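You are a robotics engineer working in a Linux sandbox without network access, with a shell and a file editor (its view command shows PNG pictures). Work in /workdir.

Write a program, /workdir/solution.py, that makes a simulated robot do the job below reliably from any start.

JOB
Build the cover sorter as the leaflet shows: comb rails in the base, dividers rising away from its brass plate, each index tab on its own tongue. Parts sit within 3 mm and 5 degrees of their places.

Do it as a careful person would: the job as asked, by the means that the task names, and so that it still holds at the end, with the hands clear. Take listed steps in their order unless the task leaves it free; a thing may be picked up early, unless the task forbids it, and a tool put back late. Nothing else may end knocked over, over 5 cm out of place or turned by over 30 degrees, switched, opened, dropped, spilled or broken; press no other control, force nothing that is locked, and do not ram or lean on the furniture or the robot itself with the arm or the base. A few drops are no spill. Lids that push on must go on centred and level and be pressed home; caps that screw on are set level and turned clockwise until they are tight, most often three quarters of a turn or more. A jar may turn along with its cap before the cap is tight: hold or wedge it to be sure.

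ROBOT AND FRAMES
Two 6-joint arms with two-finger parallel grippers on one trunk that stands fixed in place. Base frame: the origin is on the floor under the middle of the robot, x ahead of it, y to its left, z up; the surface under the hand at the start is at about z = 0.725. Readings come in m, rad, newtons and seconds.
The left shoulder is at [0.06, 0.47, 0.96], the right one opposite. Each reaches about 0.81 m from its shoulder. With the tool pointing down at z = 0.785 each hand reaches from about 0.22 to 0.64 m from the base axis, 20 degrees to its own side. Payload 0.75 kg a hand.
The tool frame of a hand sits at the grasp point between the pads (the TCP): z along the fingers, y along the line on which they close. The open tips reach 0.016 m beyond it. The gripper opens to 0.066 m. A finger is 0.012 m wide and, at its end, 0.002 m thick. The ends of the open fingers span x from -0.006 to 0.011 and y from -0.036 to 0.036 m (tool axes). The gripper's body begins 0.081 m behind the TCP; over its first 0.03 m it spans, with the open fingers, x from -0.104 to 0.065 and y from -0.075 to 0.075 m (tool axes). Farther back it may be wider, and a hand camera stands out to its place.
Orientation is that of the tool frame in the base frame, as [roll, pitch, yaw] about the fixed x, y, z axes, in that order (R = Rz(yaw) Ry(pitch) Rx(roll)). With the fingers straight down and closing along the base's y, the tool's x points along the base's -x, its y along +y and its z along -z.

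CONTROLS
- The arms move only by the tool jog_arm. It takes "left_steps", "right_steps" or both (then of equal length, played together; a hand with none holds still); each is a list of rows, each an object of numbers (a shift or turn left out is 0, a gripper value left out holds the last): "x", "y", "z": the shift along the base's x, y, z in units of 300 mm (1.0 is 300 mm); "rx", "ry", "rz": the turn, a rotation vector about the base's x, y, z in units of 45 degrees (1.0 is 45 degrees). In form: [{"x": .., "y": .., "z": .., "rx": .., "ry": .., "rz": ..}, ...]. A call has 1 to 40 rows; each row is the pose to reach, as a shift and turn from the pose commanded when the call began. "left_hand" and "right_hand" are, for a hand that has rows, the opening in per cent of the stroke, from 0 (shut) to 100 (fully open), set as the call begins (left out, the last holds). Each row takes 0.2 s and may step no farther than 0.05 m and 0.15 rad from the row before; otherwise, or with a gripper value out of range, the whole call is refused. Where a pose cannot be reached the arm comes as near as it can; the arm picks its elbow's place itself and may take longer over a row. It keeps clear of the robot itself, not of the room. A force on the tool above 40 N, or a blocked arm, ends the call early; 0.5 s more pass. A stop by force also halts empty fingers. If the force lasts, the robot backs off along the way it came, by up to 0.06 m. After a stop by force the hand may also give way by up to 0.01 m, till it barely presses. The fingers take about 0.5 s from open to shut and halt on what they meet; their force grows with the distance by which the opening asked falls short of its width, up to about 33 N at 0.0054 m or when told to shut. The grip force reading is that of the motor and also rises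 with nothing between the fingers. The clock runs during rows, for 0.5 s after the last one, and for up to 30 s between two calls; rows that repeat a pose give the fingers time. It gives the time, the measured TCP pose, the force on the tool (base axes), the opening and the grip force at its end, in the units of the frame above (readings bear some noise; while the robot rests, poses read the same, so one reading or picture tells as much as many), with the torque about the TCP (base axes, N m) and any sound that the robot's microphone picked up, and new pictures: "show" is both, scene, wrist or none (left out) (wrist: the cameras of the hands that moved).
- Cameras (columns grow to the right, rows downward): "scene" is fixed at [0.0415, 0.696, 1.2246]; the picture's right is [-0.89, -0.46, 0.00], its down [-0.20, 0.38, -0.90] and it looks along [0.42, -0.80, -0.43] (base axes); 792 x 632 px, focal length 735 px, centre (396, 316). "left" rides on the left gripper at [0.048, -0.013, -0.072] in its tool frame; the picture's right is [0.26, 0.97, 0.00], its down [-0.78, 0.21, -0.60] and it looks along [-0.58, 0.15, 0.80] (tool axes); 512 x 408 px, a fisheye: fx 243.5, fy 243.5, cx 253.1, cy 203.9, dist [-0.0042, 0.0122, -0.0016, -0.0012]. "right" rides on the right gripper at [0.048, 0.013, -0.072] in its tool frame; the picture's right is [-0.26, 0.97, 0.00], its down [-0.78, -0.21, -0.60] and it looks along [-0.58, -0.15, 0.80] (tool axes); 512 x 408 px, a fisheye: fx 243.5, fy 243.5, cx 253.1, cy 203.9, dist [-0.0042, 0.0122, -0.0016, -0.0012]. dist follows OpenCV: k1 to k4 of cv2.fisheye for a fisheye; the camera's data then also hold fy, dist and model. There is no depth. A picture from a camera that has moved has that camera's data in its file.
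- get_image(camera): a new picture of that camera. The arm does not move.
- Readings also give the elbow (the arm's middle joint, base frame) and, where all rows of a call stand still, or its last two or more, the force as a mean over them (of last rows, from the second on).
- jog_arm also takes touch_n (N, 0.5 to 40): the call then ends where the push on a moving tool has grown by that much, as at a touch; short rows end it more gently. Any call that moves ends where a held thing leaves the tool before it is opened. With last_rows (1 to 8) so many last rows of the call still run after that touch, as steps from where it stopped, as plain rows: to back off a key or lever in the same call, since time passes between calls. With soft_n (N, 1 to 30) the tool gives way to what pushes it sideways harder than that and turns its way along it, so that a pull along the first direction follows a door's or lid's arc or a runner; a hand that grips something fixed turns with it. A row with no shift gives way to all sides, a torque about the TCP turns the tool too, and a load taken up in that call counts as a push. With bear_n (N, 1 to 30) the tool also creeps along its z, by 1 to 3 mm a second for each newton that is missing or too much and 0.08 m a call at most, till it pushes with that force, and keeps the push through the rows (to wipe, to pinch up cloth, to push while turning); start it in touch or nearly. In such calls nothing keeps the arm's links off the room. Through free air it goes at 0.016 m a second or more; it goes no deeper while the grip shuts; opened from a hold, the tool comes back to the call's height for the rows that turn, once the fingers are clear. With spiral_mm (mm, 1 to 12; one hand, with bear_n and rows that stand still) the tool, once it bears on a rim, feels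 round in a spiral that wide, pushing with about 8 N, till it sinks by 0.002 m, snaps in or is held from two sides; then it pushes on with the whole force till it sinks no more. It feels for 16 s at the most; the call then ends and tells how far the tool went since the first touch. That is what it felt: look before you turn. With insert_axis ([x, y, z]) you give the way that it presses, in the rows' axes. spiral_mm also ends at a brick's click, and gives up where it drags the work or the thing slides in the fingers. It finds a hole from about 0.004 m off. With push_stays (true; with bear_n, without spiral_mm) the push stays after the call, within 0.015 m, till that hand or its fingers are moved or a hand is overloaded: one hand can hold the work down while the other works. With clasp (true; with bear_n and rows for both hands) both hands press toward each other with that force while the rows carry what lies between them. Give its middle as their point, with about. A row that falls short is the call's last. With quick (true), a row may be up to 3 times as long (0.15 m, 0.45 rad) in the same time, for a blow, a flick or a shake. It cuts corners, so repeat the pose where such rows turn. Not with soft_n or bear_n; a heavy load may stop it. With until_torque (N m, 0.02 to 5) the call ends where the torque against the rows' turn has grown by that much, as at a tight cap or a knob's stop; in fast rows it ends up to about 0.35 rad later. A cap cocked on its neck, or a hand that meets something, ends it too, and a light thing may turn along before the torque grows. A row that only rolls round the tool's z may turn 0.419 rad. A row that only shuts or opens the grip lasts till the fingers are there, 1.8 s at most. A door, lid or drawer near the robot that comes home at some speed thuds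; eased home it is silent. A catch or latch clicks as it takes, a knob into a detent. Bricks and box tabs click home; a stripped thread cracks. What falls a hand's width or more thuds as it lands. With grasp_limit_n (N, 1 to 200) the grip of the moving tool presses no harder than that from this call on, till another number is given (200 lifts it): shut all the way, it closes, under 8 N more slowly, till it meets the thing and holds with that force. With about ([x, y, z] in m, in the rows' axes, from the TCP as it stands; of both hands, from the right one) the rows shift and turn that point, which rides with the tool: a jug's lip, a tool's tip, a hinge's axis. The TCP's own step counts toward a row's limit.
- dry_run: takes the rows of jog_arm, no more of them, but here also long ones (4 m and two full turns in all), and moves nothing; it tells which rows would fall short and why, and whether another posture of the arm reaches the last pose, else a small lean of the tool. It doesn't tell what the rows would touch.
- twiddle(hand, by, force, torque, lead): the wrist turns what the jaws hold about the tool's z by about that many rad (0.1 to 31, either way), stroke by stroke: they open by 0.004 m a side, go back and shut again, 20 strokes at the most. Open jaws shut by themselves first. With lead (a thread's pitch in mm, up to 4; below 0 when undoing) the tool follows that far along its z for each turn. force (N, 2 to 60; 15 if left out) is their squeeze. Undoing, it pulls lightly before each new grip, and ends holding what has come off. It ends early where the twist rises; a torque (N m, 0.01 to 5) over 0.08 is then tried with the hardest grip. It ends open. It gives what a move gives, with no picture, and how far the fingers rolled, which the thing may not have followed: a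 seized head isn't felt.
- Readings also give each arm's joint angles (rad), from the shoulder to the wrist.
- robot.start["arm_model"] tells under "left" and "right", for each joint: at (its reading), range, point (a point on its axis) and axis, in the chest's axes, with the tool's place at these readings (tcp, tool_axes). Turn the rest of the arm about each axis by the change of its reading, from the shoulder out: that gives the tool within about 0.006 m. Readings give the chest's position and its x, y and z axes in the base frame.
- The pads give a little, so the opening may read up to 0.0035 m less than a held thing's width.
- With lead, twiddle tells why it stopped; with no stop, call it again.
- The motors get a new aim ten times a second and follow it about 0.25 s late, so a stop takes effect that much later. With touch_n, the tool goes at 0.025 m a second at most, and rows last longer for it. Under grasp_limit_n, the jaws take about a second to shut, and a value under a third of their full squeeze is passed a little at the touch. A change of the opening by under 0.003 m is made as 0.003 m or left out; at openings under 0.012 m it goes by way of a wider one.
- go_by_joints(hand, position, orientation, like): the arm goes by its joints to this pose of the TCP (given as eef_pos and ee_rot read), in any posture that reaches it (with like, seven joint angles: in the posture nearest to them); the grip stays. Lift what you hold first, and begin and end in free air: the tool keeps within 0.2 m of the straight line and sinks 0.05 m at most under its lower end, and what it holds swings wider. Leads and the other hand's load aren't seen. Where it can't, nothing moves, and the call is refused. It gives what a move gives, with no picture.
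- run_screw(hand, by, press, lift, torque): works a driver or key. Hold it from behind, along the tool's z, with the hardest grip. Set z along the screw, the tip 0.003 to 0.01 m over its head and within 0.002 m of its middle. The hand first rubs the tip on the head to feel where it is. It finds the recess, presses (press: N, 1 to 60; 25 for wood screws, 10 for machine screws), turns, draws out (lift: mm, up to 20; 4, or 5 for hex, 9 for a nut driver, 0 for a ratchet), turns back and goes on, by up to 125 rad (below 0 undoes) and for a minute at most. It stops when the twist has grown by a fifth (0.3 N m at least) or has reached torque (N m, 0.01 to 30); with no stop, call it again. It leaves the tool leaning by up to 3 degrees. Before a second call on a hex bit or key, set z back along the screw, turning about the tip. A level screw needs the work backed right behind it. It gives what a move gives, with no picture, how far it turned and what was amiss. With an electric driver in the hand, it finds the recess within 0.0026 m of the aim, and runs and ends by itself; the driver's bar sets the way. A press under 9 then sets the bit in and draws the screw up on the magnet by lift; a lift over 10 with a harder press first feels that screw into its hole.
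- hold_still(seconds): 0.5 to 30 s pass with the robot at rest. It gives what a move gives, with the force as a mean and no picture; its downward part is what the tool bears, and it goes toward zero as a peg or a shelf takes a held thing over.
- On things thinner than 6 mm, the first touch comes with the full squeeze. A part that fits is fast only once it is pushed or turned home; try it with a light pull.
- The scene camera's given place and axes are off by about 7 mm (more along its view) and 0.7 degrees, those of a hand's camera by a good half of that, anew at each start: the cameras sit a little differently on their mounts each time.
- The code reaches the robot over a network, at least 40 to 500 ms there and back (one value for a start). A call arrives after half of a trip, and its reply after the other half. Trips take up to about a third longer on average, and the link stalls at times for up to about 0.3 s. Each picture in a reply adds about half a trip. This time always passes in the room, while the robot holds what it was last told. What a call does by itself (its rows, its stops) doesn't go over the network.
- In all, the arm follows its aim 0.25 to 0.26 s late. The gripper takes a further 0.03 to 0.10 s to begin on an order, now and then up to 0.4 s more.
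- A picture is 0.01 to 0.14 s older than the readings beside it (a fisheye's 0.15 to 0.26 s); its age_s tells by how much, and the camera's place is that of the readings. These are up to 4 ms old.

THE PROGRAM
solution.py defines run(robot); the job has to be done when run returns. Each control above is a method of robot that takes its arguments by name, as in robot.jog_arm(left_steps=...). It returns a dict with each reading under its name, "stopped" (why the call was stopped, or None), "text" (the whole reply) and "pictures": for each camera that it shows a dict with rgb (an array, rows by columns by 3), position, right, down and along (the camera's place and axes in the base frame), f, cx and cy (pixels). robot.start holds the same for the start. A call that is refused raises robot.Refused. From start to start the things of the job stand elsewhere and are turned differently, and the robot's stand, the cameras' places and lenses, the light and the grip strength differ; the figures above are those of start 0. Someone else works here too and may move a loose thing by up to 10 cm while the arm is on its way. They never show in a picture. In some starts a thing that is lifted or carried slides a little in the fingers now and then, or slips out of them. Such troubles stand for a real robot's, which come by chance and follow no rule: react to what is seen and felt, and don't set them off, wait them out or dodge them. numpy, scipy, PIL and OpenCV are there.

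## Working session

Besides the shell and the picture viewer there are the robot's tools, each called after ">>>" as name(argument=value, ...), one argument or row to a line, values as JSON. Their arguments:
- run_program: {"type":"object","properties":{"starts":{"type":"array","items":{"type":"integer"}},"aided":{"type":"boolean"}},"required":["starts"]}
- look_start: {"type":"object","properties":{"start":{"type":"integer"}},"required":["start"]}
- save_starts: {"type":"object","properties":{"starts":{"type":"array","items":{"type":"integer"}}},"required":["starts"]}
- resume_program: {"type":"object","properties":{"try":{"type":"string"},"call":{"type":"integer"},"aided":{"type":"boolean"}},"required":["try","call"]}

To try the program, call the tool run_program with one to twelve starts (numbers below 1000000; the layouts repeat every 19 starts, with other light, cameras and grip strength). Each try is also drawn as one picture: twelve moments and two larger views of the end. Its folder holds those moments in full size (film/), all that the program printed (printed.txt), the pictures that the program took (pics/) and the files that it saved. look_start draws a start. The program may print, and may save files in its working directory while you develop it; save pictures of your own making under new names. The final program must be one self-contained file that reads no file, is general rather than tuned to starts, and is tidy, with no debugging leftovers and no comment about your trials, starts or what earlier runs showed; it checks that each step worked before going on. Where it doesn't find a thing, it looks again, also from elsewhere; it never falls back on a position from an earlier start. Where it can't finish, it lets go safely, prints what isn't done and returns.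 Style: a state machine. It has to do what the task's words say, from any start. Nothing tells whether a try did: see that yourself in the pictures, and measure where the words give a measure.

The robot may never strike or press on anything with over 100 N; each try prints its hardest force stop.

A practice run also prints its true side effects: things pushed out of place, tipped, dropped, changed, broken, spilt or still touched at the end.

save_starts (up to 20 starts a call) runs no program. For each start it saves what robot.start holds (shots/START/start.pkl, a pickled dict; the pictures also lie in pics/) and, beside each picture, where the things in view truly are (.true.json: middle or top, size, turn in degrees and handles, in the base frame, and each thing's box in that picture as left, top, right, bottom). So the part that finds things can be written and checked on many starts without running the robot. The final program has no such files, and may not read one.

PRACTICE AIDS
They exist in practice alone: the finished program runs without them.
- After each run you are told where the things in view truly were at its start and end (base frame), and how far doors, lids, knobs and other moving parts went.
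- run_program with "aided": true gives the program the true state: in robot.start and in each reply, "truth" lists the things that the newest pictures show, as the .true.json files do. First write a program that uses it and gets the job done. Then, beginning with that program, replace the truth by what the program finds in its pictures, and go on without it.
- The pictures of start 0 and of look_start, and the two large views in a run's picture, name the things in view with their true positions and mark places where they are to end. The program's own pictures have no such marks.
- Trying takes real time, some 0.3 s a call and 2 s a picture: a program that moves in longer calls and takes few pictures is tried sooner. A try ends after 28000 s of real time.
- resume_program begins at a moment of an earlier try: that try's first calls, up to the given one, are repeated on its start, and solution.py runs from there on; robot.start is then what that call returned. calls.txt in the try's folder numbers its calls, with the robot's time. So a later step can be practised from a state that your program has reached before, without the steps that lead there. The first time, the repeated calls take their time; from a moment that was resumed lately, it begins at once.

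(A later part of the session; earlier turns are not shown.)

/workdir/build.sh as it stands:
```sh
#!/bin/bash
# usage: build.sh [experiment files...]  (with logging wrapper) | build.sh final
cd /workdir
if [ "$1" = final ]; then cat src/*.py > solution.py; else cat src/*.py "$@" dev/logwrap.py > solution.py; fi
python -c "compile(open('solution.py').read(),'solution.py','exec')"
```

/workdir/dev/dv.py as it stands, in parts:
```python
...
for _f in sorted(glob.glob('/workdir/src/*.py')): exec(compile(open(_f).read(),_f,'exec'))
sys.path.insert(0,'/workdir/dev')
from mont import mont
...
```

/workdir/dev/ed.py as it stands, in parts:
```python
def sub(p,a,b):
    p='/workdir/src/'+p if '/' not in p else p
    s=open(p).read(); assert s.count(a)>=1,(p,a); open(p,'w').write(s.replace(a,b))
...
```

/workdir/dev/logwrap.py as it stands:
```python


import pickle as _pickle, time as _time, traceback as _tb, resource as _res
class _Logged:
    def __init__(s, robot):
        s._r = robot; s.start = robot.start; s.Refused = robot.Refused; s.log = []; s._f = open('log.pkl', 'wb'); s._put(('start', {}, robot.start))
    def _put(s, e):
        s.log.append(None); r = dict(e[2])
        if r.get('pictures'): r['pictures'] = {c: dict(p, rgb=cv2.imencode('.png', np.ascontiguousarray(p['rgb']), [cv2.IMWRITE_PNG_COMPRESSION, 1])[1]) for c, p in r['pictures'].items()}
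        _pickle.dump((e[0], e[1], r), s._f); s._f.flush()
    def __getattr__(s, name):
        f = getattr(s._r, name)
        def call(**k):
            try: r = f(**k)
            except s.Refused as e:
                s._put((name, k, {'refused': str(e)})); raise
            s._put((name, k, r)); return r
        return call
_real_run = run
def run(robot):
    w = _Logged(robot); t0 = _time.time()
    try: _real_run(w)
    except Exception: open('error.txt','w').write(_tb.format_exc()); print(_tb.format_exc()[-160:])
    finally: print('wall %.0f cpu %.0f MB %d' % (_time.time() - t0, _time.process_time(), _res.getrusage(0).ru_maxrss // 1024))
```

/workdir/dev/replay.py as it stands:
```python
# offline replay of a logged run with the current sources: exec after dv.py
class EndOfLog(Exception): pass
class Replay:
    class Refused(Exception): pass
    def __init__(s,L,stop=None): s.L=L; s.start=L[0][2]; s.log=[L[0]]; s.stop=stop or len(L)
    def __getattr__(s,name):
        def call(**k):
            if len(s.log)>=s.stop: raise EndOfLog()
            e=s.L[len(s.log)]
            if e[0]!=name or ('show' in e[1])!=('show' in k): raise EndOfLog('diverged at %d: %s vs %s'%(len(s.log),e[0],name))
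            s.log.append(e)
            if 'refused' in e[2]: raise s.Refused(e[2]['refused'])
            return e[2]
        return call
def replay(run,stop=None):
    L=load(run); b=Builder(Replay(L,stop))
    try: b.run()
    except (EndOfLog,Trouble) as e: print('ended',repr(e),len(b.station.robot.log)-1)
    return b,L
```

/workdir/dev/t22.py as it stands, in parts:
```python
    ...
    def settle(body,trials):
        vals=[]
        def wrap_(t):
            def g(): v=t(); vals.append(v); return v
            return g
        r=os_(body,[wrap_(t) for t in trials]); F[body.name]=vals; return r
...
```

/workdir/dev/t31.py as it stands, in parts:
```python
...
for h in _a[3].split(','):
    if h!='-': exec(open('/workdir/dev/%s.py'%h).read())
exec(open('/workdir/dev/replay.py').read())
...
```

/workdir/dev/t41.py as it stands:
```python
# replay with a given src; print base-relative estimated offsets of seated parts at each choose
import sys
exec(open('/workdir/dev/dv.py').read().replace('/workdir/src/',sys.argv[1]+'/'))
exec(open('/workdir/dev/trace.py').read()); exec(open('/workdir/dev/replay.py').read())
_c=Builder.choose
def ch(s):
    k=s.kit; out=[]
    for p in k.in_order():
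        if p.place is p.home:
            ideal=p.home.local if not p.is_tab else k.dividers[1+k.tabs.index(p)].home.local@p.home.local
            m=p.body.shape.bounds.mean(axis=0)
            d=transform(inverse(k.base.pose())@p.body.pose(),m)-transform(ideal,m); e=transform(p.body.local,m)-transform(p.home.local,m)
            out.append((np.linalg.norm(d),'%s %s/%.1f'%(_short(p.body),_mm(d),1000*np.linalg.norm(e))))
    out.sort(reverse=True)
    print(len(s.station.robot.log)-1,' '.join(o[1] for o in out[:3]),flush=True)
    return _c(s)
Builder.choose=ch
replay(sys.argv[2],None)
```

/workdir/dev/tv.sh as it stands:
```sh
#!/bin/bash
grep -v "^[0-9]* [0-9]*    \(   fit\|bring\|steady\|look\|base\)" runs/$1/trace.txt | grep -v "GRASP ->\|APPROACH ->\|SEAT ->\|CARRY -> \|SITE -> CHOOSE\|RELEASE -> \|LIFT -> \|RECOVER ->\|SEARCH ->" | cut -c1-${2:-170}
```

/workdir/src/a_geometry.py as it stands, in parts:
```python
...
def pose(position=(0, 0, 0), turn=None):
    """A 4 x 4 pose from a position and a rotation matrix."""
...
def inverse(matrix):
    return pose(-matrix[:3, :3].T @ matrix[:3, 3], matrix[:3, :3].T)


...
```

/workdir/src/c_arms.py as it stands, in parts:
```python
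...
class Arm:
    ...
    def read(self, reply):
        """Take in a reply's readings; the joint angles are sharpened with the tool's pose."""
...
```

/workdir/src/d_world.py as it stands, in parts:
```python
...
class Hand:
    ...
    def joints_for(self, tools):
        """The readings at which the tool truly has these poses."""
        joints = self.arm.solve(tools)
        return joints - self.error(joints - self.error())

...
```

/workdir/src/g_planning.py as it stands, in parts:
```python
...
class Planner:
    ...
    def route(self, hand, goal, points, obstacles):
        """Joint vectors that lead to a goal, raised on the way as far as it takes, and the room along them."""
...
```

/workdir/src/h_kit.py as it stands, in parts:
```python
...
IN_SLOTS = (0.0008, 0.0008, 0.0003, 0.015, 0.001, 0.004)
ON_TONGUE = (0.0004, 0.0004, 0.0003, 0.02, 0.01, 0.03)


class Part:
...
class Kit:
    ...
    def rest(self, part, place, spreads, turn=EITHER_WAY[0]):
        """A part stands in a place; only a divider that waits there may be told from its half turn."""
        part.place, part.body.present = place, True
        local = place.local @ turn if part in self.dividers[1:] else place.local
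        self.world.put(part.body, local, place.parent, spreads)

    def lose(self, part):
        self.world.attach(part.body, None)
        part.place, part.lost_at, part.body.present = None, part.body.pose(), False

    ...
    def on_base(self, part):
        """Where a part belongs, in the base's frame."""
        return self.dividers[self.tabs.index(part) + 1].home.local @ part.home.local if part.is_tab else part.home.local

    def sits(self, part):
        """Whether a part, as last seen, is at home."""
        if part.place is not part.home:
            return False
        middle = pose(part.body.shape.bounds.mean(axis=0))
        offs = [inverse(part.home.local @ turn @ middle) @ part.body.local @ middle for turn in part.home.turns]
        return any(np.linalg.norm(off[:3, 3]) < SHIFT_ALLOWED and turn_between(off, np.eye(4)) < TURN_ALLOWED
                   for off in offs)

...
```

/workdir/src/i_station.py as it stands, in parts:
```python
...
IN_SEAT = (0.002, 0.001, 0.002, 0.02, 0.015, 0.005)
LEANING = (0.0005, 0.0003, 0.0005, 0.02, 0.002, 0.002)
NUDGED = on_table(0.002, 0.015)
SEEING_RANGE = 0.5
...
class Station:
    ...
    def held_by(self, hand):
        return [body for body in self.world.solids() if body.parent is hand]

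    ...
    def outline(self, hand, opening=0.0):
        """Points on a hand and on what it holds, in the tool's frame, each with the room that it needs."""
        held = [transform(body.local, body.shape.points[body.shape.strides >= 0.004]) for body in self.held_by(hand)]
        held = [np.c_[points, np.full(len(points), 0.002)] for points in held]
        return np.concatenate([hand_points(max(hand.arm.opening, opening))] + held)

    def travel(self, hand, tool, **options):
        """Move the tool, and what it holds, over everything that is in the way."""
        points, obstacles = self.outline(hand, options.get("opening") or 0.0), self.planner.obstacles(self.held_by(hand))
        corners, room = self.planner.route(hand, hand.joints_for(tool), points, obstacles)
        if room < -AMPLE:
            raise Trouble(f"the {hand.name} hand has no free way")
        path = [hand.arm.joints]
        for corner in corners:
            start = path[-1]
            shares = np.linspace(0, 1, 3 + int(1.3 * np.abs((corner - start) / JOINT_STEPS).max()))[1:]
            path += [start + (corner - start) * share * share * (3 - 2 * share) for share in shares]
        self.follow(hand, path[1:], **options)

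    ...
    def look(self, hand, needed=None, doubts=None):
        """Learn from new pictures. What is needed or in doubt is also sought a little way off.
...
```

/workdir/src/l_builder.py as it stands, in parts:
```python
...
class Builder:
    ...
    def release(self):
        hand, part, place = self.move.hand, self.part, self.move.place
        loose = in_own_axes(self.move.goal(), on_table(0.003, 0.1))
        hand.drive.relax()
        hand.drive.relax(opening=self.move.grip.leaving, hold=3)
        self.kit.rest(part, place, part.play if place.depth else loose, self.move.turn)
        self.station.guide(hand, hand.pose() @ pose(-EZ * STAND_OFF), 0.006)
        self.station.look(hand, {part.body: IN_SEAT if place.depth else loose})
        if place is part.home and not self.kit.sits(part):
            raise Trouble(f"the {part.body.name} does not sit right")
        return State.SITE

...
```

```bash
cd /workdir; python - <<'E'
import sys; sys.path.insert(0,'/workdir/dev')
from ed import sub
sub('i_station.py','''        points, obstacles = self.outline(hand, options.get("opening") or 0.0), self.planner.obstacles(self.held_by(hand))
        corners, room = self.planner.route(hand, hand.joints_for(tool), points, obstacles)
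''','''        points = self.outline(hand, options.get("opening") or 0.0)
        obstacles = self.planner.obstacles(self.held_by(hand))
        corners, room = self.planner.route(hand, hand.joints_for(tool), points, obstacles)
''')
E
cat > dev/t42.py <<'E'
# replay with current src and compare the arguments of each call with the log: python dev/t42.py RUN [hooks]
import sys
exec(open('/workdir/dev/dv.py').read())
for h in sys.argv[2:]: exec(open('/workdir/dev/%s.py'%h).read())
exec(open('/workdir/dev/trace.py').read()); exec(open('/workdir/dev/replay.py').read())
W=[0,0]
def flat(v):
    if isinstance(v,dict): return [x for k in sorted(v) for x in flat(v[k])]
    if isinstance(v,(list,tuple)): return [x for u in v for x in flat(u)]
    return [v] if isinstance(v,(int,float)) else []
_g=Replay.__getattr__
def g(s,name):
    f=_g(s,name)
    def call(**k):
        r=f(**k); a,b=flat(k),flat(s.log[-1][1])
        d=np.abs(np.subtract(a,b)).max(initial=0) if len(a)==len(b) else 9
        if d>W[0]: W[:]=d,len(s.log)-1; print('diff',W,flush=True) if d>1e-6 else 0
        return r
    return call
Replay.__getattr__=g
b,L=replay(sys.argv[1]); print('worst',W,'calls',len(b.station.robot.log),len(L))
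E
sleep 500; for s in 100 113 6 44 98 99; do echo == $s; tail -9 /tmp/o41_$s.txt; done
```

```text
== 100
530 d3 [-0.5 -0.5 0.4]/0.8 d7 [-0.2 -0.2 0.8]/0.8 d4 [-0.5 -0.3 0.4]/0.7
release: the blue tab does not sit right
599 d6 [0.5 1.2 2.4]/2.7 blue [0.1 -0.4 0.6]/4.0 d7 [-0.2 -0.1 0.8]/0.8
628 blue [1.0 -1.0 1.2]/1.2 d6 [0.5 -1.0 1.4]/1.8 d3 [-0.5 -0.5 0.3]/0.8
664 blue [1.1 -1.0 1.4]/1.1 d6 [0.4 -0.9 1.7]/2.0 d7 [-0.1 -0.1 0.7]/0.7
696 d6 [0.3 -0.8 1.4]/1.7 blue [0.4 -0.9 0.9]/1.1 d7 [-0.0 -0.0 0.7]/0.7
729 d6 [0.3 -0.7 1.4]/1.6 blue [0.5 -0.9 0.9]/1.0 d7 [-0.0 -0.0 0.7]/0.7
759 d6 [0.2 -0.6 1.4]/1.5 blue [0.4 -0.8 1.0]/1.0 d7 [-0.1 -0.0 0.7]/0.7
787 d6 [0.1 -0.4 1.0]/1.1 blue [0.2 -0.7 0.7]/0.5 yellow [-0.2 -0.6 0.5]/0.1
== 113
391 d5 [-0.7 0.5 -0.1]/0.9 d4 [-0.8 0.0 0.2]/0.8 d3 [-0.7 -0.4 0.1]/0.8
433 d5 [-0.6 0.5 -0.0]/0.8 d4 [-0.8 0.0 0.2]/0.8 d3 [-0.6 -0.3 0.3]/0.7
465 d4 [-0.7 0.1 0.2]/0.7 d1 [-0.1 -0.7 0.2]/0.7 d5 [-0.6 0.3 0.0]/0.7
490 green [-0.6 -0.1 0.4]/0.6 d4 [-0.6 0.1 0.3]/0.7 blue [-0.2 0.6 0.1]/0.2
516 green [-0.6 -0.0 0.3]/0.5 d1 [-0.3 -0.6 0.2]/0.7 d5 [-0.6 0.3 0.1]/0.7
554 d7 [-0.1 1.8 0.1]/1.8 purple [0.1 1.4 0.4]/2.4 green [-0.6 -0.0 0.3]/0.4
583 d7 [-0.2 1.7 -0.9]/1.9 purple [0.0 1.1 0.2]/2.6 d1 [-0.3 -0.4 0.3]/0.6
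614 d7 [-0.4 1.6 -0.9]/1.9 orange [0.1 1.3 0.1]/1.1 purple [-0.0 1.0 0.1]/2.6
644 d7 [-0.4 1.5 -1.1]/1.9 yellow [-0.8 -0.2 0.5]/0.7 orange [-0.0 0.9 0.3]/1.3
== 6
449 d5 [-0.0 -0.9 0.4]/1.0 d2 [-0.2 -0.9 0.3]/1.0 rail [-0.1 -0.9 -0.5]/1.0
477 rail [-0.0 -0.9 -0.5]/1.1 d7 [0.3 -0.6 0.7]/0.9 d2 [-0.1 -0.9 0.3]/0.9
504 rail [0.3 -0.9 -0.4]/1.0 d7 [0.4 -0.6 0.7]/1.0 rail [-0.1 -0.8 0.3]/0.9
534 green [0.5 -0.8 0.6]/0.2 d7 [0.5 -0.6 0.7]/1.0 rail [0.3 -0.9 -0.4]/1.0
564 green [0.5 -0.8 0.6]/0.2 rail [0.3 -0.9 -0.3]/1.0 d7 [0.5 -0.6 0.7]/1.0
594 purple [0.7 -0.8 0.8]/0.2 green [0.7 -0.8 0.6]/0.3 blue [0.7 -0.5 0.8]/0.3
626 purple [0.7 -0.8 0.8]/0.3 red [0.5 -1.2 0.3]/0.1 green [0.7 -0.8 0.6]/0.3
656 purple [0.7 -0.9 0.8]/0.2 red [0.6 -1.2 0.3]/0.3 green [0.7 -0.8 0.6]/0.3
689 purple [0.8 -0.9 0.8]/0.3 red [0.6 -1.2 0.3]/0.3 green [0.7 -0.8 0.6]/0.3
== 44
398 d7 [0.2 0.4 0.2]/0.5 d3 [-0.0 -0.3 0.3]/0.4 d6 [0.3 -0.1 0.3]/0.4
423 green [-0.2 1.3 0.3]/1.1 d2 [0.5 -0.1 0.2]/0.5 d7 [0.3 0.3 0.2]/0.5
452 green [-0.3 1.1 0.2]/1.1 d2 [0.5 0.2 0.2]/0.5 d7 [0.2 0.4 0.2]/0.5
486 green [-0.2 0.7 0.5]/0.7 d2 [0.6 0.1 0.3]/0.7 blue [0.3 0.5 0.3]/0.3
516 green [-0.2 0.7 0.5]/0.7 blue [0.4 0.6 0.4]/0.4 d2 [0.6 0.1 0.3]/0.7
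542 blue [0.5 0.5 0.5]/0.3 green [-0.1 0.6 0.5]/0.6 d2 [0.7 0.0 0.4]/0.7
576 red [1.3 0.4 0.4]/0.5 blue [0.6 0.5 0.4]/0.3 d2 [0.8 0.1 0.3]/0.9
603 red [1.3 0.4 0.4]/0.5 orange [0.7 0.6 0.3]/0.3 d2 [0.8 0.0 0.4]/0.9
635 yellow [0.4 0.9 1.4]/1.3 red [1.3 0.4 0.5]/0.4 orange [0.8 0.6 0.4]/0.3
== 98
416 rail [-0.2 -0.1 0.6]/0.6 d6 [-0.5 -0.2 0.3]/0.6 d3 [-0.1 -0.6 0.1]/0.6
456 d6 [-0.5 -0.2 0.3]/0.6 rail [-0.0 -0.1 0.6]/0.6 d2 [0.4 -0.4 0.0]/0.6
503 d6 [-0.5 -0.2 0.4]/0.6 rail [-0.2 -0.1 0.5]/0.6 d5 [-0.4 -0.2 0.3]/0.6
533 green [-0.7 -0.2 0.3]/0.3 d6 [-0.5 -0.1 0.4]/0.6 d7 [-0.2 -0.2 0.6]/0.6
558 green [-0.8 -0.4 0.4]/0.4 blue [-0.2 -0.6 0.5]/0.3 d6 [-0.4 -0.3 0.5]/0.6
581 green [-0.8 -0.4 0.4]/0.3 blue [-0.0 -0.8 0.5]/0.5 purple [-0.3 -0.4 0.5]/0.3
610 green [-0.7 -0.3 0.4]/0.3 blue [0.1 -0.7 0.4]/0.5 purple [-0.3 -0.3 0.5]/0.2
640 green [-0.7 -0.3 0.4]/0.3 blue [0.1 -0.7 0.4]/0.4 orange [-0.0 -0.7 0.4]/0.2
667 orange [-0.2 -0.8 0.6]/0.4 green [-0.6 -0.3 0.4]/0.2 blue [0.1 -0.7 0.4]/0.4
== 99
452 d5 [-0.5 0.6 0.4]/0.8 d7 [-0.6 0.2 0.2]/0.7 d4 [-0.2 0.5 0.2]/0.6
481 d7 [-0.7 0.2 0.2]/0.7 d5 [-0.4 0.4 0.3]/0.7 d4 [-0.2 0.5 0.2]/0.6
510 d7 [-0.6 0.2 0.1]/0.7 d5 [-0.5 0.4 0.3]/0.7 d4 [-0.3 0.5 0.2]/0.6
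537 d5 [-0.5 0.4 0.3]/0.7 d7 [-0.6 0.3 0.1]/0.7 d4 [-0.2 0.5 0.2]/0.6
569 d5 [-0.5 0.4 0.3]/0.7 d7 [-0.6 0.3 0.1]/0.7 d4 [-0.2 0.5 0.2]/0.6
599 purple [-0.9 0.6 0.0]/0.6 d5 [-0.5 0.4 0.2]/0.7 d7 [-0.7 0.1 0.1]/0.7
627 purple [-0.9 0.7 0.0]/0.5 d5 [-0.5 0.4 0.2]/0.7 d7 [-0.6 0.3 0.1]/0.7
654 purple [-0.8 0.8 0.0]/0.5 d5 [-0.5 0.4 0.2]/0.7 d7 [-0.6 0.3 0.1]/0.7
682 purple [-0.9 0.8 -0.0]/0.5 yellow [0.7 0.4 0.2]/0.7 d7 [-0.6 0.3 0.1]/0.7
```

```bash
cd /workdir; export OMP_NUM_THREADS=1; rm -rf /tmp/src_tidy; cp -r src /tmp/src_tidy; (python dev/t42.py 025_start100 > /tmp/o42_a.txt 2>&1 & python dev/t42.py 025_start98 > /tmp/o42_b.txt 2>&1; wait); tail -5 /tmp/o42_a.txt /tmp/o42_b.txt; head -3 /tmp/o42_a.txt /tmp/o42_b.txt
```

```text
==> /tmp/o42_a.txt <==
lift: the divider 3 has slipped out of the fingers
release: the blue tab does not sit right
worst [0, 0] calls 794 794

==> /tmp/o42_b.txt <==
worst [0, 0] calls 674 674tail: option used in invalid context -- 5
```

```bash
cd /workdir; python - <<'E'
import sys; sys.path.insert(0,'/workdir/dev')
from ed import sub
sub('h_kit.py','''        """Whether a part, as last seen, is at home."""
        if part.place is not part.home:
            return False
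        middle = pose(part.body.shape.bounds.mean(axis=0))
        offs = [inverse(part.home.local @ turn @ middle) @ part.body.local @ middle for turn in part.home.turns]
''','''        """Whether a part, as last seen, is at home."""
        if part.place is not part.home:
            return False
        middle, home = pose(part.body.shape.bounds.mean(axis=0)), self.base.pose() @ self.on_base(part)
        offs = [inverse(home @ turn @ middle) @ part.body.pose() @ middle for turn in part.home.turns]
''')
sub('h_kit.py','''    def lose(self, part):''','''    def settle(self, body):
        """A divider that was pushed about with a tab settles back in its slots, though it may still lean."""
        settled = [divider for divider in self.dividers if divider.body is body and divider.place is divider.home]
        for divider in settled:
            self.rest(divider, divider.home, divider.play)
        return {divider.body: LEANING for divider in settled}

    def lose(self, part):''')
sub('h_kit.py','''ON_TONGUE = (0.0004, 0.0004, 0.0003, 0.02, 0.01, 0.03)
''','''ON_TONGUE = (0.0004, 0.0004, 0.0003, 0.02, 0.01, 0.03)
LEANING = (0.0005, 0.0003, 0.0005, 0.02, 0.002, 0.002)
''')
sub('i_station.py','''LEANING = (0.0005, 0.0003, 0.0005, 0.02, 0.002, 0.002)
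''','')
sub('l_builder.py','''        self.station.look(hand, {part.body: IN_SEAT if place.depth else loose})
''','''        self.station.look(hand, {part.body: IN_SEAT if place.depth else loose}, self.kit.settle(place.parent))
''')
E
export OMP_NUM_THREADS=1; (python dev/t41.py /workdir/src 025_start100 > /tmp/o41_100.txt 2>&1 & python dev/t41.py /workdir/src 025_start113 > /tmp/o41_113.txt 2>&1; wait); tail -n 8 /tmp/o41_100.txt /tmp/o41_113.txt
```

```text
==> /tmp/o41_100.txt <==
319 d7 [-0.2 -0.2 0.7]/0.7 d5 [-0.3 0.3 0.2]/0.5 d4 [-0.2 -0.3 0.1]/0.4
lift: the divider 3 has slipped out of the fingers
355 d4 [-0.5 -0.3 0.4]/0.7 d7 [-0.1 -0.2 0.6]/0.7 rail [-0.5 -0.3 0.1]/0.6
401 d7 [-0.1 -0.2 0.7]/0.8 d3 [-0.4 -0.6 0.1]/0.8 d4 [-0.5 -0.3 0.4]/0.7
448 d3 [-0.5 -0.6 0.2]/0.8 d7 [-0.1 -0.2 0.8]/0.8 rail [-0.4 -0.6 0.0]/0.7
494 d3 [-0.5 -0.5 0.4]/0.8 d7 [-0.1 -0.2 0.8]/0.8 d4 [-0.5 -0.3 0.4]/0.7
530 green [0.1 -0.4 0.8]/0.7 d3 [-0.5 -0.5 0.4]/0.8 d7 [-0.2 -0.2 0.8]/0.8
ended EndOfLog('diverged at 572: jog_arm vs jog_arm') 571

==> /tmp/o41_113.txt <==
269 d5 [-0.4 0.5 0.0]/0.6 d7 [-0.2 0.4 0.2]/0.5 d6 [-0.3 0.2 0.1]/0.4
312 d5 [-0.6 0.5 -0.1]/0.8 d4 [-0.5 -0.1 -0.2]/0.6 d6 [-0.4 0.2 0.3]/0.5
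354 d3 [-0.7 -0.5 0.0]/0.9 d5 [-0.6 0.5 -0.1]/0.8 d4 [-0.8 -0.1 0.1]/0.8
391 d5 [-0.7 0.5 -0.1]/0.9 d4 [-0.8 0.0 0.2]/0.8 d3 [-0.7 -0.4 0.1]/0.8
433 d5 [-0.6 0.5 -0.0]/0.8 d4 [-0.8 0.0 0.2]/0.8 d3 [-0.6 -0.3 0.3]/0.7
465 d4 [-0.7 0.1 0.2]/0.7 d1 [-0.1 -0.7 0.2]/0.7 green [-0.5 0.1 0.3]/0.5
490 green [-0.6 0.1 0.3]/0.5 blue [-0.2 0.7 0.1]/0.1 d4 [-0.6 0.1 0.3]/0.7
ended EndOfLog('diverged at 502: jog_arm vs jog_arm') 501
```

```bash
cd /workdir; sed -e 's|^replay(sys.argv\[2\],None)|_s=Kit.settle\nKit.settle=lambda s,b: _s(s,b) if len(_B.station.robot.log)>int(sys.argv[3]) else {}\nreplay(sys.argv[2],None); print("\\n".join(TR[-12:]))|' dev/t41.py > /tmp/t41b.py; export OMP_NUM_THREADS=1; (python /tmp/t41b.py /workdir/src 025_start100 570 > /tmp/o41_100.txt 2>&1 & python /tmp/t41b.py /workdir/src 025_start113 540 > /tmp/o41_113.txt 2>&1; wait); tail -n 17 /tmp/o41_100.txt /tmp/o41_113.txt | cut -c1-330
```

```text
==> /tmp/o41_100.txt <==
448 d3 [-0.5 -0.6 0.2]/0.8 d7 [-0.1 -0.2 0.8]/0.8 rail [-0.4 -0.6 0.0]/0.7
494 d3 [-0.5 -0.5 0.4]/0.8 d7 [-0.1 -0.2 0.8]/0.8 d4 [-0.5 -0.3 0.4]/0.7
530 d3 [-0.5 -0.5 0.4]/0.8 d7 [-0.2 -0.2 0.8]/0.8 d4 [-0.5 -0.3 0.4]/0.7
579 d7 [-0.2 -0.1 0.8]/0.8 d3 [-0.5 -0.5 0.3]/0.8 d4 [-0.5 -0.3 0.4]/0.7
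ended EndOfLog('diverged at 581: jog_arm vs jog_arm') 580
571 1070    steady [0.0 0.0 -0.5] got [-0.4 1.9 0.7 0.7] rot [1.9 -3.5 8.3]
572 1070       fit base:91/632+s93/400 railR:s96/99 drack:93/32 rail:s90/43 rail:100/22 d1:86/33 d2:86/45+s100/21 d3:95/73+s96/33 d4:97/84+s97/45 d5:100/54+s100/56 d7:100/119+s98/70 red:s90/22 orange:s100/27 yellow:s87/21 green:99/108 purple:s90/21 d6!:99/87+s98/64 blue:91/47
572 1070    look ->  [-0.0 0.2 0.9 0.9] yaw 8.4 sd [0.8 0.2 0.7 3.7 7.7 3.8] ERR[0.4 -0.6 1.4]
573 1073    bring  [-0.0 -2.6 1.0] got [-0.7 -1.0 0.9 0.9] rot [8.9 1.7 -0.2]
574 1074    bring  [-0.0 -2.6 1.0] got [1.2 -2.3 0.7 0.7] rot [-0.4 7.9 -1.7]
575 1075    bring  [-0.0 -2.6 1.0] got [0.6 -1.5 0.5 0.5] rot [2.7 1.2 3.2]
575 1075 SEAT -> RELEASE 
579 1081       fit d6:94/118+s98/70 base:18/11+s70/65 railR:s96/99 drack:94/55 rail:s90/43 rail:90/33 d1:97/47 d2:94/54+s100/21 d3:97/57+s96/33 d4:100/71+s99/45 d5:96/71+s100/56 d7:98/137+s98/84 red:s90/22 orange:s100/27 yellow:s87/21 green:88/76 purple:s95/21 blue!:98/58+s100/9
579 1081 RELEASE -> SITE rest [-0.0 -0.3 0.1] [11.0 1.4 -4.8] ERR[0.7 -0.4 0.2]
579 1081 SITE -> CHOOSE 
579 1081 CHOOSE -> APPROACH purple tab left grip [-0.0 -1.8 23.7][-0.   -0.26 -0.97] cost 3.1 home False goal [378.8 65.5 823.3] -86
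580 1084 APPROACH TROUBLE EndOfLog('diverged at 581: jog_arm vs jog_arm')

==> /tmp/o41_113.txt <==
490 green [-0.6 -0.1 0.4]/0.6 d4 [-0.6 0.1 0.3]/0.7 blue [-0.2 0.6 0.1]/0.2
516 green [-0.6 -0.0 0.3]/0.5 d1 [-0.3 -0.6 0.2]/0.7 d5 [-0.6 0.3 0.1]/0.7
554 purple [0.0 1.2 0.3]/0.6 green [-0.6 -0.0 0.3]/0.4 d1 [-0.3 -0.5 0.3]/0.7
583 purple [-0.0 0.9 0.1]/0.6 d1 [-0.3 -0.4 0.4]/0.7 green [-0.6 -0.0 0.3]/0.4
ended EndOfLog('diverged at 599: jog_arm vs jog_arm') 598
585 1149       fit base:s67/217 railR:87/146+s100/35 rail:s87/53 rail:s83/119 d1:s95/60 d2:s100/75 d3:s98/88 d4:s94/93 d5:s100/54 d6:s97/86 d7:s97/91 red:s92/14 yellow:s100/21 green:s100/17 blue:s96/32 purple:s94/39 orange:78/69+s94/17
587 1152       fit base:s67/217 railR:95/122+s100/35 rail:s86/53 rail:s82/119 d1:s95/60 d2:s100/75 d3:s98/88 d4:s95/87 d5:s100/51 d6:s97/86 d7:s98/91 red:s92/14 yellow:s100/21 green:s100/17 blue:s100/32 purple:s94/39 orange:86/76+s90/10
590 1158 APPROACH -> GRASP tool off [1.4 -1.2 -2.0] [6.7 -2.2 6.1] w 26.0
591 1159 GRASP -> LIFT tool off [1.4 0.0 -2.1] [0.1 -2.3 -0.0] w 11.1
593 1162       fit base:s67/217 railR:94/131+s97/35 rail:s91/54 rail:s84/119 d1:s94/60 d2:s100/75 d3:s98/88 d4:s94/86 d5:s100/54 d6:s97/86 d7:s98/91 red:s93/15 yellow:s100/21 green:s100/17 blue:s96/33 purple:s94/39 orange:89/37
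593 1162 LIFT -> CARRY tool off [1.1 0.0 -1.8] [0.4 0.2 0.0] w 11.1
595 1171       fit base:96/80+s68/217 railR:63/95+s97/35 drack:100/31+s89/300 rail:97/40+s86/54 rail:s83/119 d1:99/116+s95/60 d2:100/68+s100/75 d3:72/79+s100/88 d4:96/94+s95/93 d5:97/62+s100/54 d6:100/61+s98/86 d7:85/66+s98/91 red:70/47+s86/15 orange:89/38 yellow:s100/21 green:s100/17 blue:s96/33 purple:s94/39
597 1175       fit base:92/928+s89/1038 railR:68/87+s97/35 drack:96/29+s88/300 rail:92/70+s85/54 rail:100/12+s87/121 d1:88/132+s95/60 d2:98/82+s100/75 d4:97/138+s96/93 d5:100/92+s100/53 d6:100/95+s98/85 d7:75/84+s99/91 red:69/66+s86/15 yellow:s100/21 green:s100/17 blue:s96/33 purple:s97/38 d3:98/84+s97/86 orange:85/37
597 1175    look ->  [-0.6 -0.5 31.1 31.1] yaw -5.5 sd [0.3 0.2 0.5 3.8 7.3 3.5] ERR[0.9 -1.3 1.0]
597 1175 CARRY -> SEAT tool off [1.1 0.0 -1.5] [1.0 -3.7 0.3] w 11.1
598 1178    bring  [0.0 0.0 18.0] got [-0.3 0.2 16.0 16.0] rot [1.6 4.9 -2.8]
598 1178 SEAT TROUBLE EndOfLog('diverged at 599: jog_arm vs jog_arm')
```

```bash
cd /workdir; rm -rf /tmp/src_026; cp -r src /tmp/src_026; ./build.sh dev/trace.py
```

```text
(no output)
```

>>> run_program(
  starts=[102,103,104,105,106,107],
  aided=true,
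)

```text
start 102: the program ran to its end; ended at 1269 s after 611 calls; force stops 0; side effects: none; picture: runs/026_start102/film.png
truly, at the start (base frame, m): sorter base middle [0.481, -0.005, 0.735], turned -84.0 degrees; comb rail middle [0.426, 0.233, 0.759], turned 10.0 degrees; comb rail middle [0.434, 0.19, 0.759], turned 10.0 degrees; plywood divider middle [0.396, -0.266, 0.763], turned -110.0 degrees; plywood divider middle [0.36, -0.254, 0.773], turned -110.0 degrees; red index tab middle [0.51, 0.432, 0.738], turned -8.0 degrees; plywood divider middle [0.467, -0.292, 0.779], turned -110.0 degrees; orange index tab middle [0.573, 0.273, 0.738], turned 177.0 degrees; plywood divider middle [0.539, -0.318, 0.784], turned -110.0 degrees; yellow index tab middle [0.639, 0.34, 0.738], turned -134.0 degrees; plywood divider middle [0.431, -0.279, 0.79], turned -110.0 degrees; green index tab middle [0.275, 0.028, 0.738], turned -55.0 degrees; plywood divider middle [0.574, -0.331, 0.795], turned -110.0 degrees; blue index tab middle [0.378, 0.301, 0.738], turned -82.0 degrees; plywood divider middle [0.503, -0.305, 0.801], turned -110.0 degrees; purple index tab middle [0.289, 0.352, 0.738], turned 18.0 degrees
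truly, at the end (base frame, m): sorter base middle [0.365, 0.044, 0.735], turned -83.0 degrees; comb rail middle [0.376, -0.043, 0.761], turned 8.0 degrees; comb rail middle [0.353, 0.131, 0.761], turned 8.0 degrees; plywood divider middle [0.282, 0.033, 0.773], turned -83.0 degrees; plywood divider middle [0.309, 0.036, 0.783], turned -83.0 degrees; red index tab middle [0.3, 0.105, 0.825], turned 97.0 degrees; plywood divider middle [0.337, 0.041, 0.789], turned -83.0 degrees; orange index tab middle [0.332, 0.082, 0.836], turned 97.0 degrees; plywood divider middle [0.365, 0.043, 0.794], turned -83.0 degrees; yellow index tab middle [0.363, 0.057, 0.847], turned -83.0 degrees; plywood divider middle [0.393, 0.048, 0.8], turned -83.0 degrees; green index tab middle [0.394, 0.034, 0.858], turned -82.0 degrees; plywood divider middle [0.42, 0.051, 0.805], turned -83.0 degrees; blue index tab middle [0.426, 0.009, 0.869], turned 97.0 degrees; plywood divider middle [0.448, 0.055, 0.811], turned -83.0 degrees; purple index tab middle [0.457, -0.015, 0.88], turned 98.0 degrees
wall 2218 cpu 161 MB 338

start 103: the program ran to its end; ended at 1095 s after 618 calls; force stops 0; side effects: none; picture: runs/026_start103/film.png
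truly, at the start (base frame, m): sorter base middle [0.427, 0.004, 0.735], turned -91.0 degrees; comb rail middle [0.382, 0.285, 0.759], turned -2.0 degrees; comb rail middle [0.381, 0.241, 0.759], turned -2.0 degrees; plywood divider middle [0.351, -0.227, 0.763], turned -89.0 degrees; plywood divider middle [0.313, -0.228, 0.773], turned -89.0 degrees; red index tab middle [0.536, 0.212, 0.738], turned 86.0 degrees; plywood divider middle [0.427, -0.226, 0.779], turned -89.0 degrees; orange index tab middle [0.238, 0.289, 0.738], turned -145.0 degrees; plywood divider middle [0.503, -0.225, 0.784], turned -89.0 degrees; yellow index tab middle [0.615, 0.365, 0.738], turned -64.0 degrees; plywood divider middle [0.389, -0.227, 0.79], turned -89.0 degrees; green index tab middle [0.327, 0.354, 0.738], turned 112.0 degrees; plywood divider middle [0.541, -0.224, 0.795], turned -89.0 degrees; blue index tab middle [0.549, 0.439, 0.738], turned 55.0 degrees; plywood divider middle [0.465, -0.225, 0.801], turned -89.0 degrees; purple index tab middle [0.362, 0.176, 0.738], turned -159.0 degrees
truly, at the end (base frame, m): sorter base middle [0.369, 0.076, 0.735], turned -90.0 degrees; comb rail middle [0.368, -0.011, 0.761], turned 180.0 degrees; comb rail middle [0.369, 0.165, 0.761], turned 0.0 degrees; plywood divider middle [0.285, 0.077, 0.773], turned -90.0 degrees; plywood divider middle [0.313, 0.076, 0.783], turned -90.0 degrees; red index tab middle [0.313, 0.147, 0.825], turned -90.0 degrees; plywood divider middle [0.34, 0.076, 0.789], turned -90.0 degrees; orange index tab middle [0.341, 0.119, 0.836], turned 90.0 degrees; plywood divider middle [0.369, 0.077, 0.794], turned -90.0 degrees; yellow index tab middle [0.369, 0.091, 0.847], turned -90.0 degrees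; plywood divider middle [0.397, 0.076, 0.8], turned -90.0 degrees; green index tab middle [0.397, 0.062, 0.858], turned 90.0 degrees; plywood divider middle [0.424, 0.076, 0.805], turned -90.0 degrees; blue index tab middle [0.425, 0.034, 0.869], turned 90.0 degrees; plywood divider middle [0.453, 0.076, 0.811], turned -90.0 degrees; purple index tab middle [0.452, 0.007, 0.88], turned -90.0 degrees
wall 2006 cpu 161 MB 335

start 104: the program ran to its end; ended at 1176 s after 645 calls; force stops 0; side effects: none; picture: runs/026_start104/film.png
truly, at the start (base frame, m): sorter base middle [0.483, 0.033, 0.735], turned -103.0 degrees; comb rail middle [0.41, 0.286, 0.759], turned -5.0 degrees; comb rail middle [0.406, 0.242, 0.759], turned -5.0 degrees; plywood divider middle [0.321, -0.232, 0.763], turned -87.0 degrees; plywood divider middle [0.283, -0.233, 0.773], turned -87.0 degrees; red index tab middle [0.472, 0.452, 0.738], turned -164.0 degrees; plywood divider middle [0.397, -0.228, 0.779], turned -87.0 degrees; orange index tab middle [0.517, 0.372, 0.738], turned 148.0 degrees; plywood divider middle [0.473, -0.225, 0.784], turned -87.0 degrees; yellow index tab middle [0.308, 0.066, 0.738], turned -124.0 degrees; plywood divider middle [0.359, -0.23, 0.79], turned -87.0 degrees; green index tab middle [0.724, 0.429, 0.738], turned 29.0 degrees; plywood divider middle [0.511, -0.223, 0.795], turned -87.0 degrees; blue index tab middle [0.566, 0.222, 0.738], turned 35.0 degrees; plywood divider middle [0.435, -0.226, 0.801], turned -87.0 degrees; purple index tab middle [0.539, 0.291, 0.738], turned -91.0 degrees
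truly, at the end (base frame, m): sorter base middle [0.38, 0.08, 0.735], turned -96.0 degrees; comb rail middle [0.371, -0.007, 0.761], turned 174.0 degrees; comb rail middle [0.39, 0.168, 0.761], turned -6.0 degrees; plywood divider middle [0.297, 0.09, 0.773], turned -96.0 degrees; plywood divider middle [0.325, 0.086, 0.783], turned -96.0 degrees; red index tab middle [0.333, 0.155, 0.825], turned 84.0 degrees; plywood divider middle [0.353, 0.084, 0.789], turned -96.0 degrees; orange index tab middle [0.357, 0.125, 0.836], turned 85.0 degrees; plywood divider middle [0.381, 0.081, 0.794], turned -96.0 degrees; yellow index tab middle [0.382, 0.095, 0.847], turned -96.0 degrees; plywood divider middle [0.408, 0.077, 0.8], turned -96.0 degrees; green index tab middle [0.407, 0.063, 0.858], turned -96.0 degrees; plywood divider middle [0.436, 0.074, 0.805], turned -96.0 degrees; blue index tab middle [0.432, 0.032, 0.869], turned -95.0 degrees; plywood divider middle [0.464, 0.071, 0.811], turned -96.0 degrees; purple index tab middle [0.457, 0.001, 0.88], turned -96.0 degrees
wall 2132 cpu 173 MB 398

start 105: the program ran to its end; ended at 1228 s after 641 calls; force stops 0; side effects: none; picture: runs/026_start105/film.png
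truly, at the start (base frame, m): sorter base middle [0.422, -0.071, 0.735], turned -3.0 degrees; comb rail middle [0.401, 0.133, 0.759], turned 8.0 degrees; comb rail middle [0.407, 0.089, 0.759], turned 8.0 degrees; plywood divider middle [0.33, -0.326, 0.763], turned -91.0 degrees; plywood divider middle [0.292, -0.325, 0.773], turned -91.0 degrees; red index tab middle [0.635, 0.171, 0.738], turned -128.0 degrees; plywood divider middle [0.406, -0.327, 0.779], turned -91.0 degrees; orange index tab middle [0.276, 0.184, 0.738], turned 73.0 degrees; plywood divider middle [0.482, -0.329, 0.784], turned -91.0 degrees; yellow index tab middle [0.461, 0.308, 0.738], turned -87.0 degrees; plywood divider middle [0.368, -0.326, 0.79], turned -91.0 degrees; green index tab middle [0.581, 0.159, 0.738], turned -168.0 degrees; plywood divider middle [0.52, -0.33, 0.795], turned -91.0 degrees; blue index tab middle [0.436, 0.197, 0.738], turned 73.0 degrees; plywood divider middle [0.444, -0.328, 0.801], turned -91.0 degrees; purple index tab middle [0.495, 0.247, 0.738], turned -49.0 degrees
truly, at the end (base frame, m): sorter base middle [0.392, -0.061, 0.735], turned 9.0 degrees; comb rail middle [0.305, -0.075, 0.761], turned -81.0 degrees; comb rail middle [0.479, -0.048, 0.761], turned -81.0 degrees; plywood divider middle [0.404, -0.144, 0.773], turned 9.0 degrees; plywood divider middle [0.4, -0.117, 0.783], turned 9.0 degrees; red index tab middle [0.331, -0.127, 0.825], turned -171.0 degrees; plywood divider middle [0.396, -0.089, 0.789], turned 9.0 degrees; orange index tab middle [0.355, -0.095, 0.836], turned -171.0 degrees; plywood divider middle [0.391, -0.062, 0.794], turned 9.0 degrees; yellow index tab middle [0.377, -0.064, 0.847], turned 9.0 degrees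; plywood divider middle [0.388, -0.034, 0.8], turned 9.0 degrees; green index tab middle [0.401, -0.031, 0.858], turned -171.0 degrees; plywood divider middle [0.384, -0.006, 0.805], turned 9.0 degrees; blue index tab middle [0.425, 0.0, 0.869], turned -171.0 degrees; plywood divider middle [0.379, 0.022, 0.811], turned 9.0 degrees; purple index tab middle [0.448, 0.032, 0.88], turned 8.0 degrees
lift: the divider 2 has slipped out of the fingers
wall 2143 cpu 170 MB 407

start 106: the program ran to its end; ended at 1574 s after 742 calls; force stops 0; side effects: none; picture: runs/026_start106/film.png
truly, at the start (base frame, m): sorter base middle [0.505, -0.04, 0.735], turned 170.0 degrees; comb rail middle [0.433, 0.185, 0.759], turned -18.0 degrees; comb rail middle [0.42, 0.143, 0.759], turned -18.0 degrees; plywood divider middle [0.383, -0.29, 0.763], turned -95.0 degrees; plywood divider middle [0.345, -0.286, 0.773], turned -95.0 degrees; red index tab middle [0.492, 0.341, 0.738], turned 66.0 degrees; plywood divider middle [0.459, -0.296, 0.779], turned -95.0 degrees; orange index tab middle [0.579, 0.17, 0.738], turned 170.0 degrees; plywood divider middle [0.535, -0.302, 0.784], turned -95.0 degrees; yellow index tab middle [0.54, 0.269, 0.738], turned -79.0 degrees; plywood divider middle [0.421, -0.293, 0.79], turned -95.0 degrees; green index tab middle [0.451, 0.405, 0.738], turned -104.0 degrees; plywood divider middle [0.573, -0.305, 0.795], turned -95.0 degrees; blue index tab middle [0.346, 0.319, 0.738], turned 11.0 degrees; plywood divider middle [0.497, -0.299, 0.801], turned -95.0 degrees; purple index tab middle [0.379, 0.279, 0.738], turned 37.0 degrees
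truly, at the end (base frame, m): sorter base middle [0.401, -0.029, 0.735], turned -178.0 degrees; comb rail middle [0.313, -0.032, 0.761], turned 92.0 degrees; comb rail middle [0.489, -0.027, 0.761], turned 92.0 degrees; plywood divider middle [0.399, 0.055, 0.773], turned -178.0 degrees; plywood divider middle [0.4, 0.027, 0.783], turned -178.0 degrees; red index tab middle [0.47, 0.028, 0.825], turned -178.0 degrees; plywood divider middle [0.401, -0.002, 0.789], turned -178.0 degrees; orange index tab middle [0.442, -0.002, 0.836], turned -178.0 degrees; plywood divider middle [0.401, -0.029, 0.794], turned -178.0 degrees; yellow index tab middle [0.415, -0.029, 0.847], turned -178.0 degrees; plywood divider middle [0.402, -0.057, 0.8], turned -178.0 degrees; green index tab middle [0.388, -0.057, 0.858], turned 1.0 degrees; plywood divider middle [0.403, -0.085, 0.805], turned -178.0 degrees; blue index tab middle [0.361, -0.086, 0.869], turned -179.0 degrees; plywood divider middle [0.404, -0.113, 0.811], turned -178.0 degrees; purple index tab middle [0.334, -0.115, 0.88], turned -178.0 degrees
carry: the divider 7 has slipped out of the fingers
release: the purple tab does not sit right
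wall 2624 cpu 185 MB 417

start 107: the program ran to its end; ended at 1382 s after 613 calls; force stops 0; side effects: none; picture: runs/026_start107/film.png
truly, at the start (base frame, m): sorter base middle [0.419, 0.008, 0.735], turned -108.0 degrees; comb rail middle [0.465, 0.286, 0.759], turned -24.0 degrees; comb rail middle [0.447, 0.245, 0.759], turned -24.0 degrees; plywood divider middle [0.348, -0.25, 0.763], turned -97.0 degrees; plywood divider middle [0.31, -0.245, 0.773], turned -97.0 degrees; red index tab middle [0.5, 0.436, 0.738], turned -147.0 degrees; plywood divider middle [0.423, -0.259, 0.779], turned -97.0 degrees; orange index tab middle [0.342, 0.418, 0.738], turned -106.0 degrees; plywood divider middle [0.499, -0.267, 0.784], turned -97.0 degrees; yellow index tab middle [0.573, 0.381, 0.738], turned 35.0 degrees; plywood divider middle [0.385, -0.254, 0.79], turned -97.0 degrees; green index tab middle [0.417, 0.372, 0.738], turned -98.0 degrees; plywood divider middle [0.536, -0.272, 0.795], turned -97.0 degrees; blue index tab middle [0.58, 0.162, 0.738], turned 97.0 degrees; plywood divider middle [0.461, -0.263, 0.801], turned -97.0 degrees; purple index tab middle [0.297, 0.21, 0.738], turned -20.0 degrees
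truly, at the end (base frame, m): sorter base middle [0.377, 0.08, 0.735], turned -96.0 degrees; comb rail middle [0.386, 0.167, 0.761], turned 174.0 degrees; comb rail middle [0.369, -0.008, 0.761], turned 174.0 degrees; plywood divider middle [0.294, 0.089, 0.773], turned -96.0 degrees; plywood divider middle [0.322, 0.085, 0.783], turned -96.0 degrees; red index tab middle [0.329, 0.154, 0.825], turned -96.0 degrees; plywood divider middle [0.349, 0.083, 0.789], turned -96.0 degrees; orange index tab middle [0.353, 0.124, 0.836], turned 84.0 degrees; plywood divider middle [0.377, 0.08, 0.794], turned -96.0 degrees; yellow index tab middle [0.379, 0.094, 0.847], turned -95.0 degrees; plywood divider middle [0.405, 0.077, 0.8], turned -96.0 degrees; green index tab middle [0.404, 0.063, 0.858], turned 84.0 degrees; plywood divider middle [0.433, 0.074, 0.805], turned -96.0 degrees; blue index tab middle [0.429, 0.032, 0.869], turned 84.0 degrees; plywood divider middle [0.461, 0.072, 0.811], turned -96.0 degrees; purple index tab middle [0.454, 0.002, 0.88], turned 84.0 degrees
wall 2307 cpu 162 MB 314
```

```bash
cd /workdir; export OMP_NUM_THREADS=1; python dev/judge.py runs/026_*; dev/tv.sh 026_start106 | grep -A4 -B1 TROUBLE; dev/tv.sh 026_start105 | grep -A3 -B1 TROUBLE
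```

```text
runs/026_start102 OK red1:1.1/0 div3:1.1/0 div1:1.0/0 maxtilt 0
runs/026_start103 OK pur6:1.5/0 rai1:1.2/0 div5:1.1/0 maxtilt 0
runs/026_start104 OK div3:1.5/0 div2:1.2/0 red1:1.2/0 maxtilt 0
runs/026_start105 OK div3:1.5/0 yel3:1.5/0 div1:0.9/0 maxtilt 0
runs/026_start106 OK ora2:2.1/1 div2:1.2/1 red1:0.9/0 maxtilt 1
runs/026_start107 OK red1:1.4/0 div1:1.0/0 div0:0.9/0 maxtilt 0
125 270 CHOOSE -> APPROACH divider 7 right grip [-8.7 -0.0 117.4][-0.34  0.   -0.94] cost 0.1 home True goal [399.6 -114.9 745.2] -178
135 299 CARRY TROUBLE Trouble('the divider 7 has slipped out of the fingers')
157 351 SURVEY -> SEARCH base [397.2 -30.9 724.8] -178.1
163 377    search divider 7 [493.5 -301.1 770.5] True [0.8  0.86 0.81 0.18 0.2 ] [494.1 -294.5 747.0] up [ 0.42 -0.04  0.9 ]
163 377 CHOOSE -> APPROACH divider 7 right grip [19.3 -0.0 117.4][-0.34  0.   -0.94] cost 0.9 home True goal [400.0 -115.2 744.9] -178
204 464 CHOOSE -> APPROACH divider 6 right grip [-18.0 0.0 107.7][ 0.09  0.   -1.  ] cost 0.8 home True goal [399.3 -87.5 744.8] -178
--
542 1142 CHOOSE -> APPROACH purple tab left grip [-0.0 -5.7 21.0][ 0.    0.42 -0.91] cost 1.1 home True goal [329.2 -116.8 867.9] -178
576 1210 RELEASE TROUBLE Trouble('the purple tab does not sit right')
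596 1252 SURVEY -> SEARCH base [397.1 -30.9 725.3] -178.2
596 1252 CHOOSE -> APPROACH purple tab right grip [3.5 -0.0 23.0][ 0.  0. -1.] cost 0.0 home True goal [330.3 -121.5 867.1] -178
621 1312 CHOOSE -> APPROACH red tab left grip [4.5 -0.0 22.3][-0.17  0.   -0.98] cost 0.3 home True goal [465.8 27.1 812.3] -178
660 1396 CHOOSE -> APPROACH orange tab left grip [4.9 -0.0 21.9][-0.26  0.   -0.97] cost 0.3 home True goal [438.1 -1.3 823.2] -178
345 631 CHOOSE -> APPROACH divider 2 right grip [10.0 0.0 63.7][ 0.09  0.   -1.  ] cost 0.9 home True goal [399.5 -115.0 745.2] 8
353 649 LIFT TROUBLE Trouble('the divider 2 has slipped out of the fingers')
375 694 SURVEY -> SEARCH base [391.2 -59.6 725.0] 8.3
381 719    search divider 2 [291.7 -323.6 766.8] True [0.73 0.69 0.73 0.85 0.77] [291.1 -325.5 735.0] up [-0.  0.  1.]
381 719 CHOOSE -> APPROACH divider 2 right grip [10.0 0.0 63.7][ 0.09  0.   -1.  ] cost 0.9 home True goal [399.5 -114.9 745.2] 8
```

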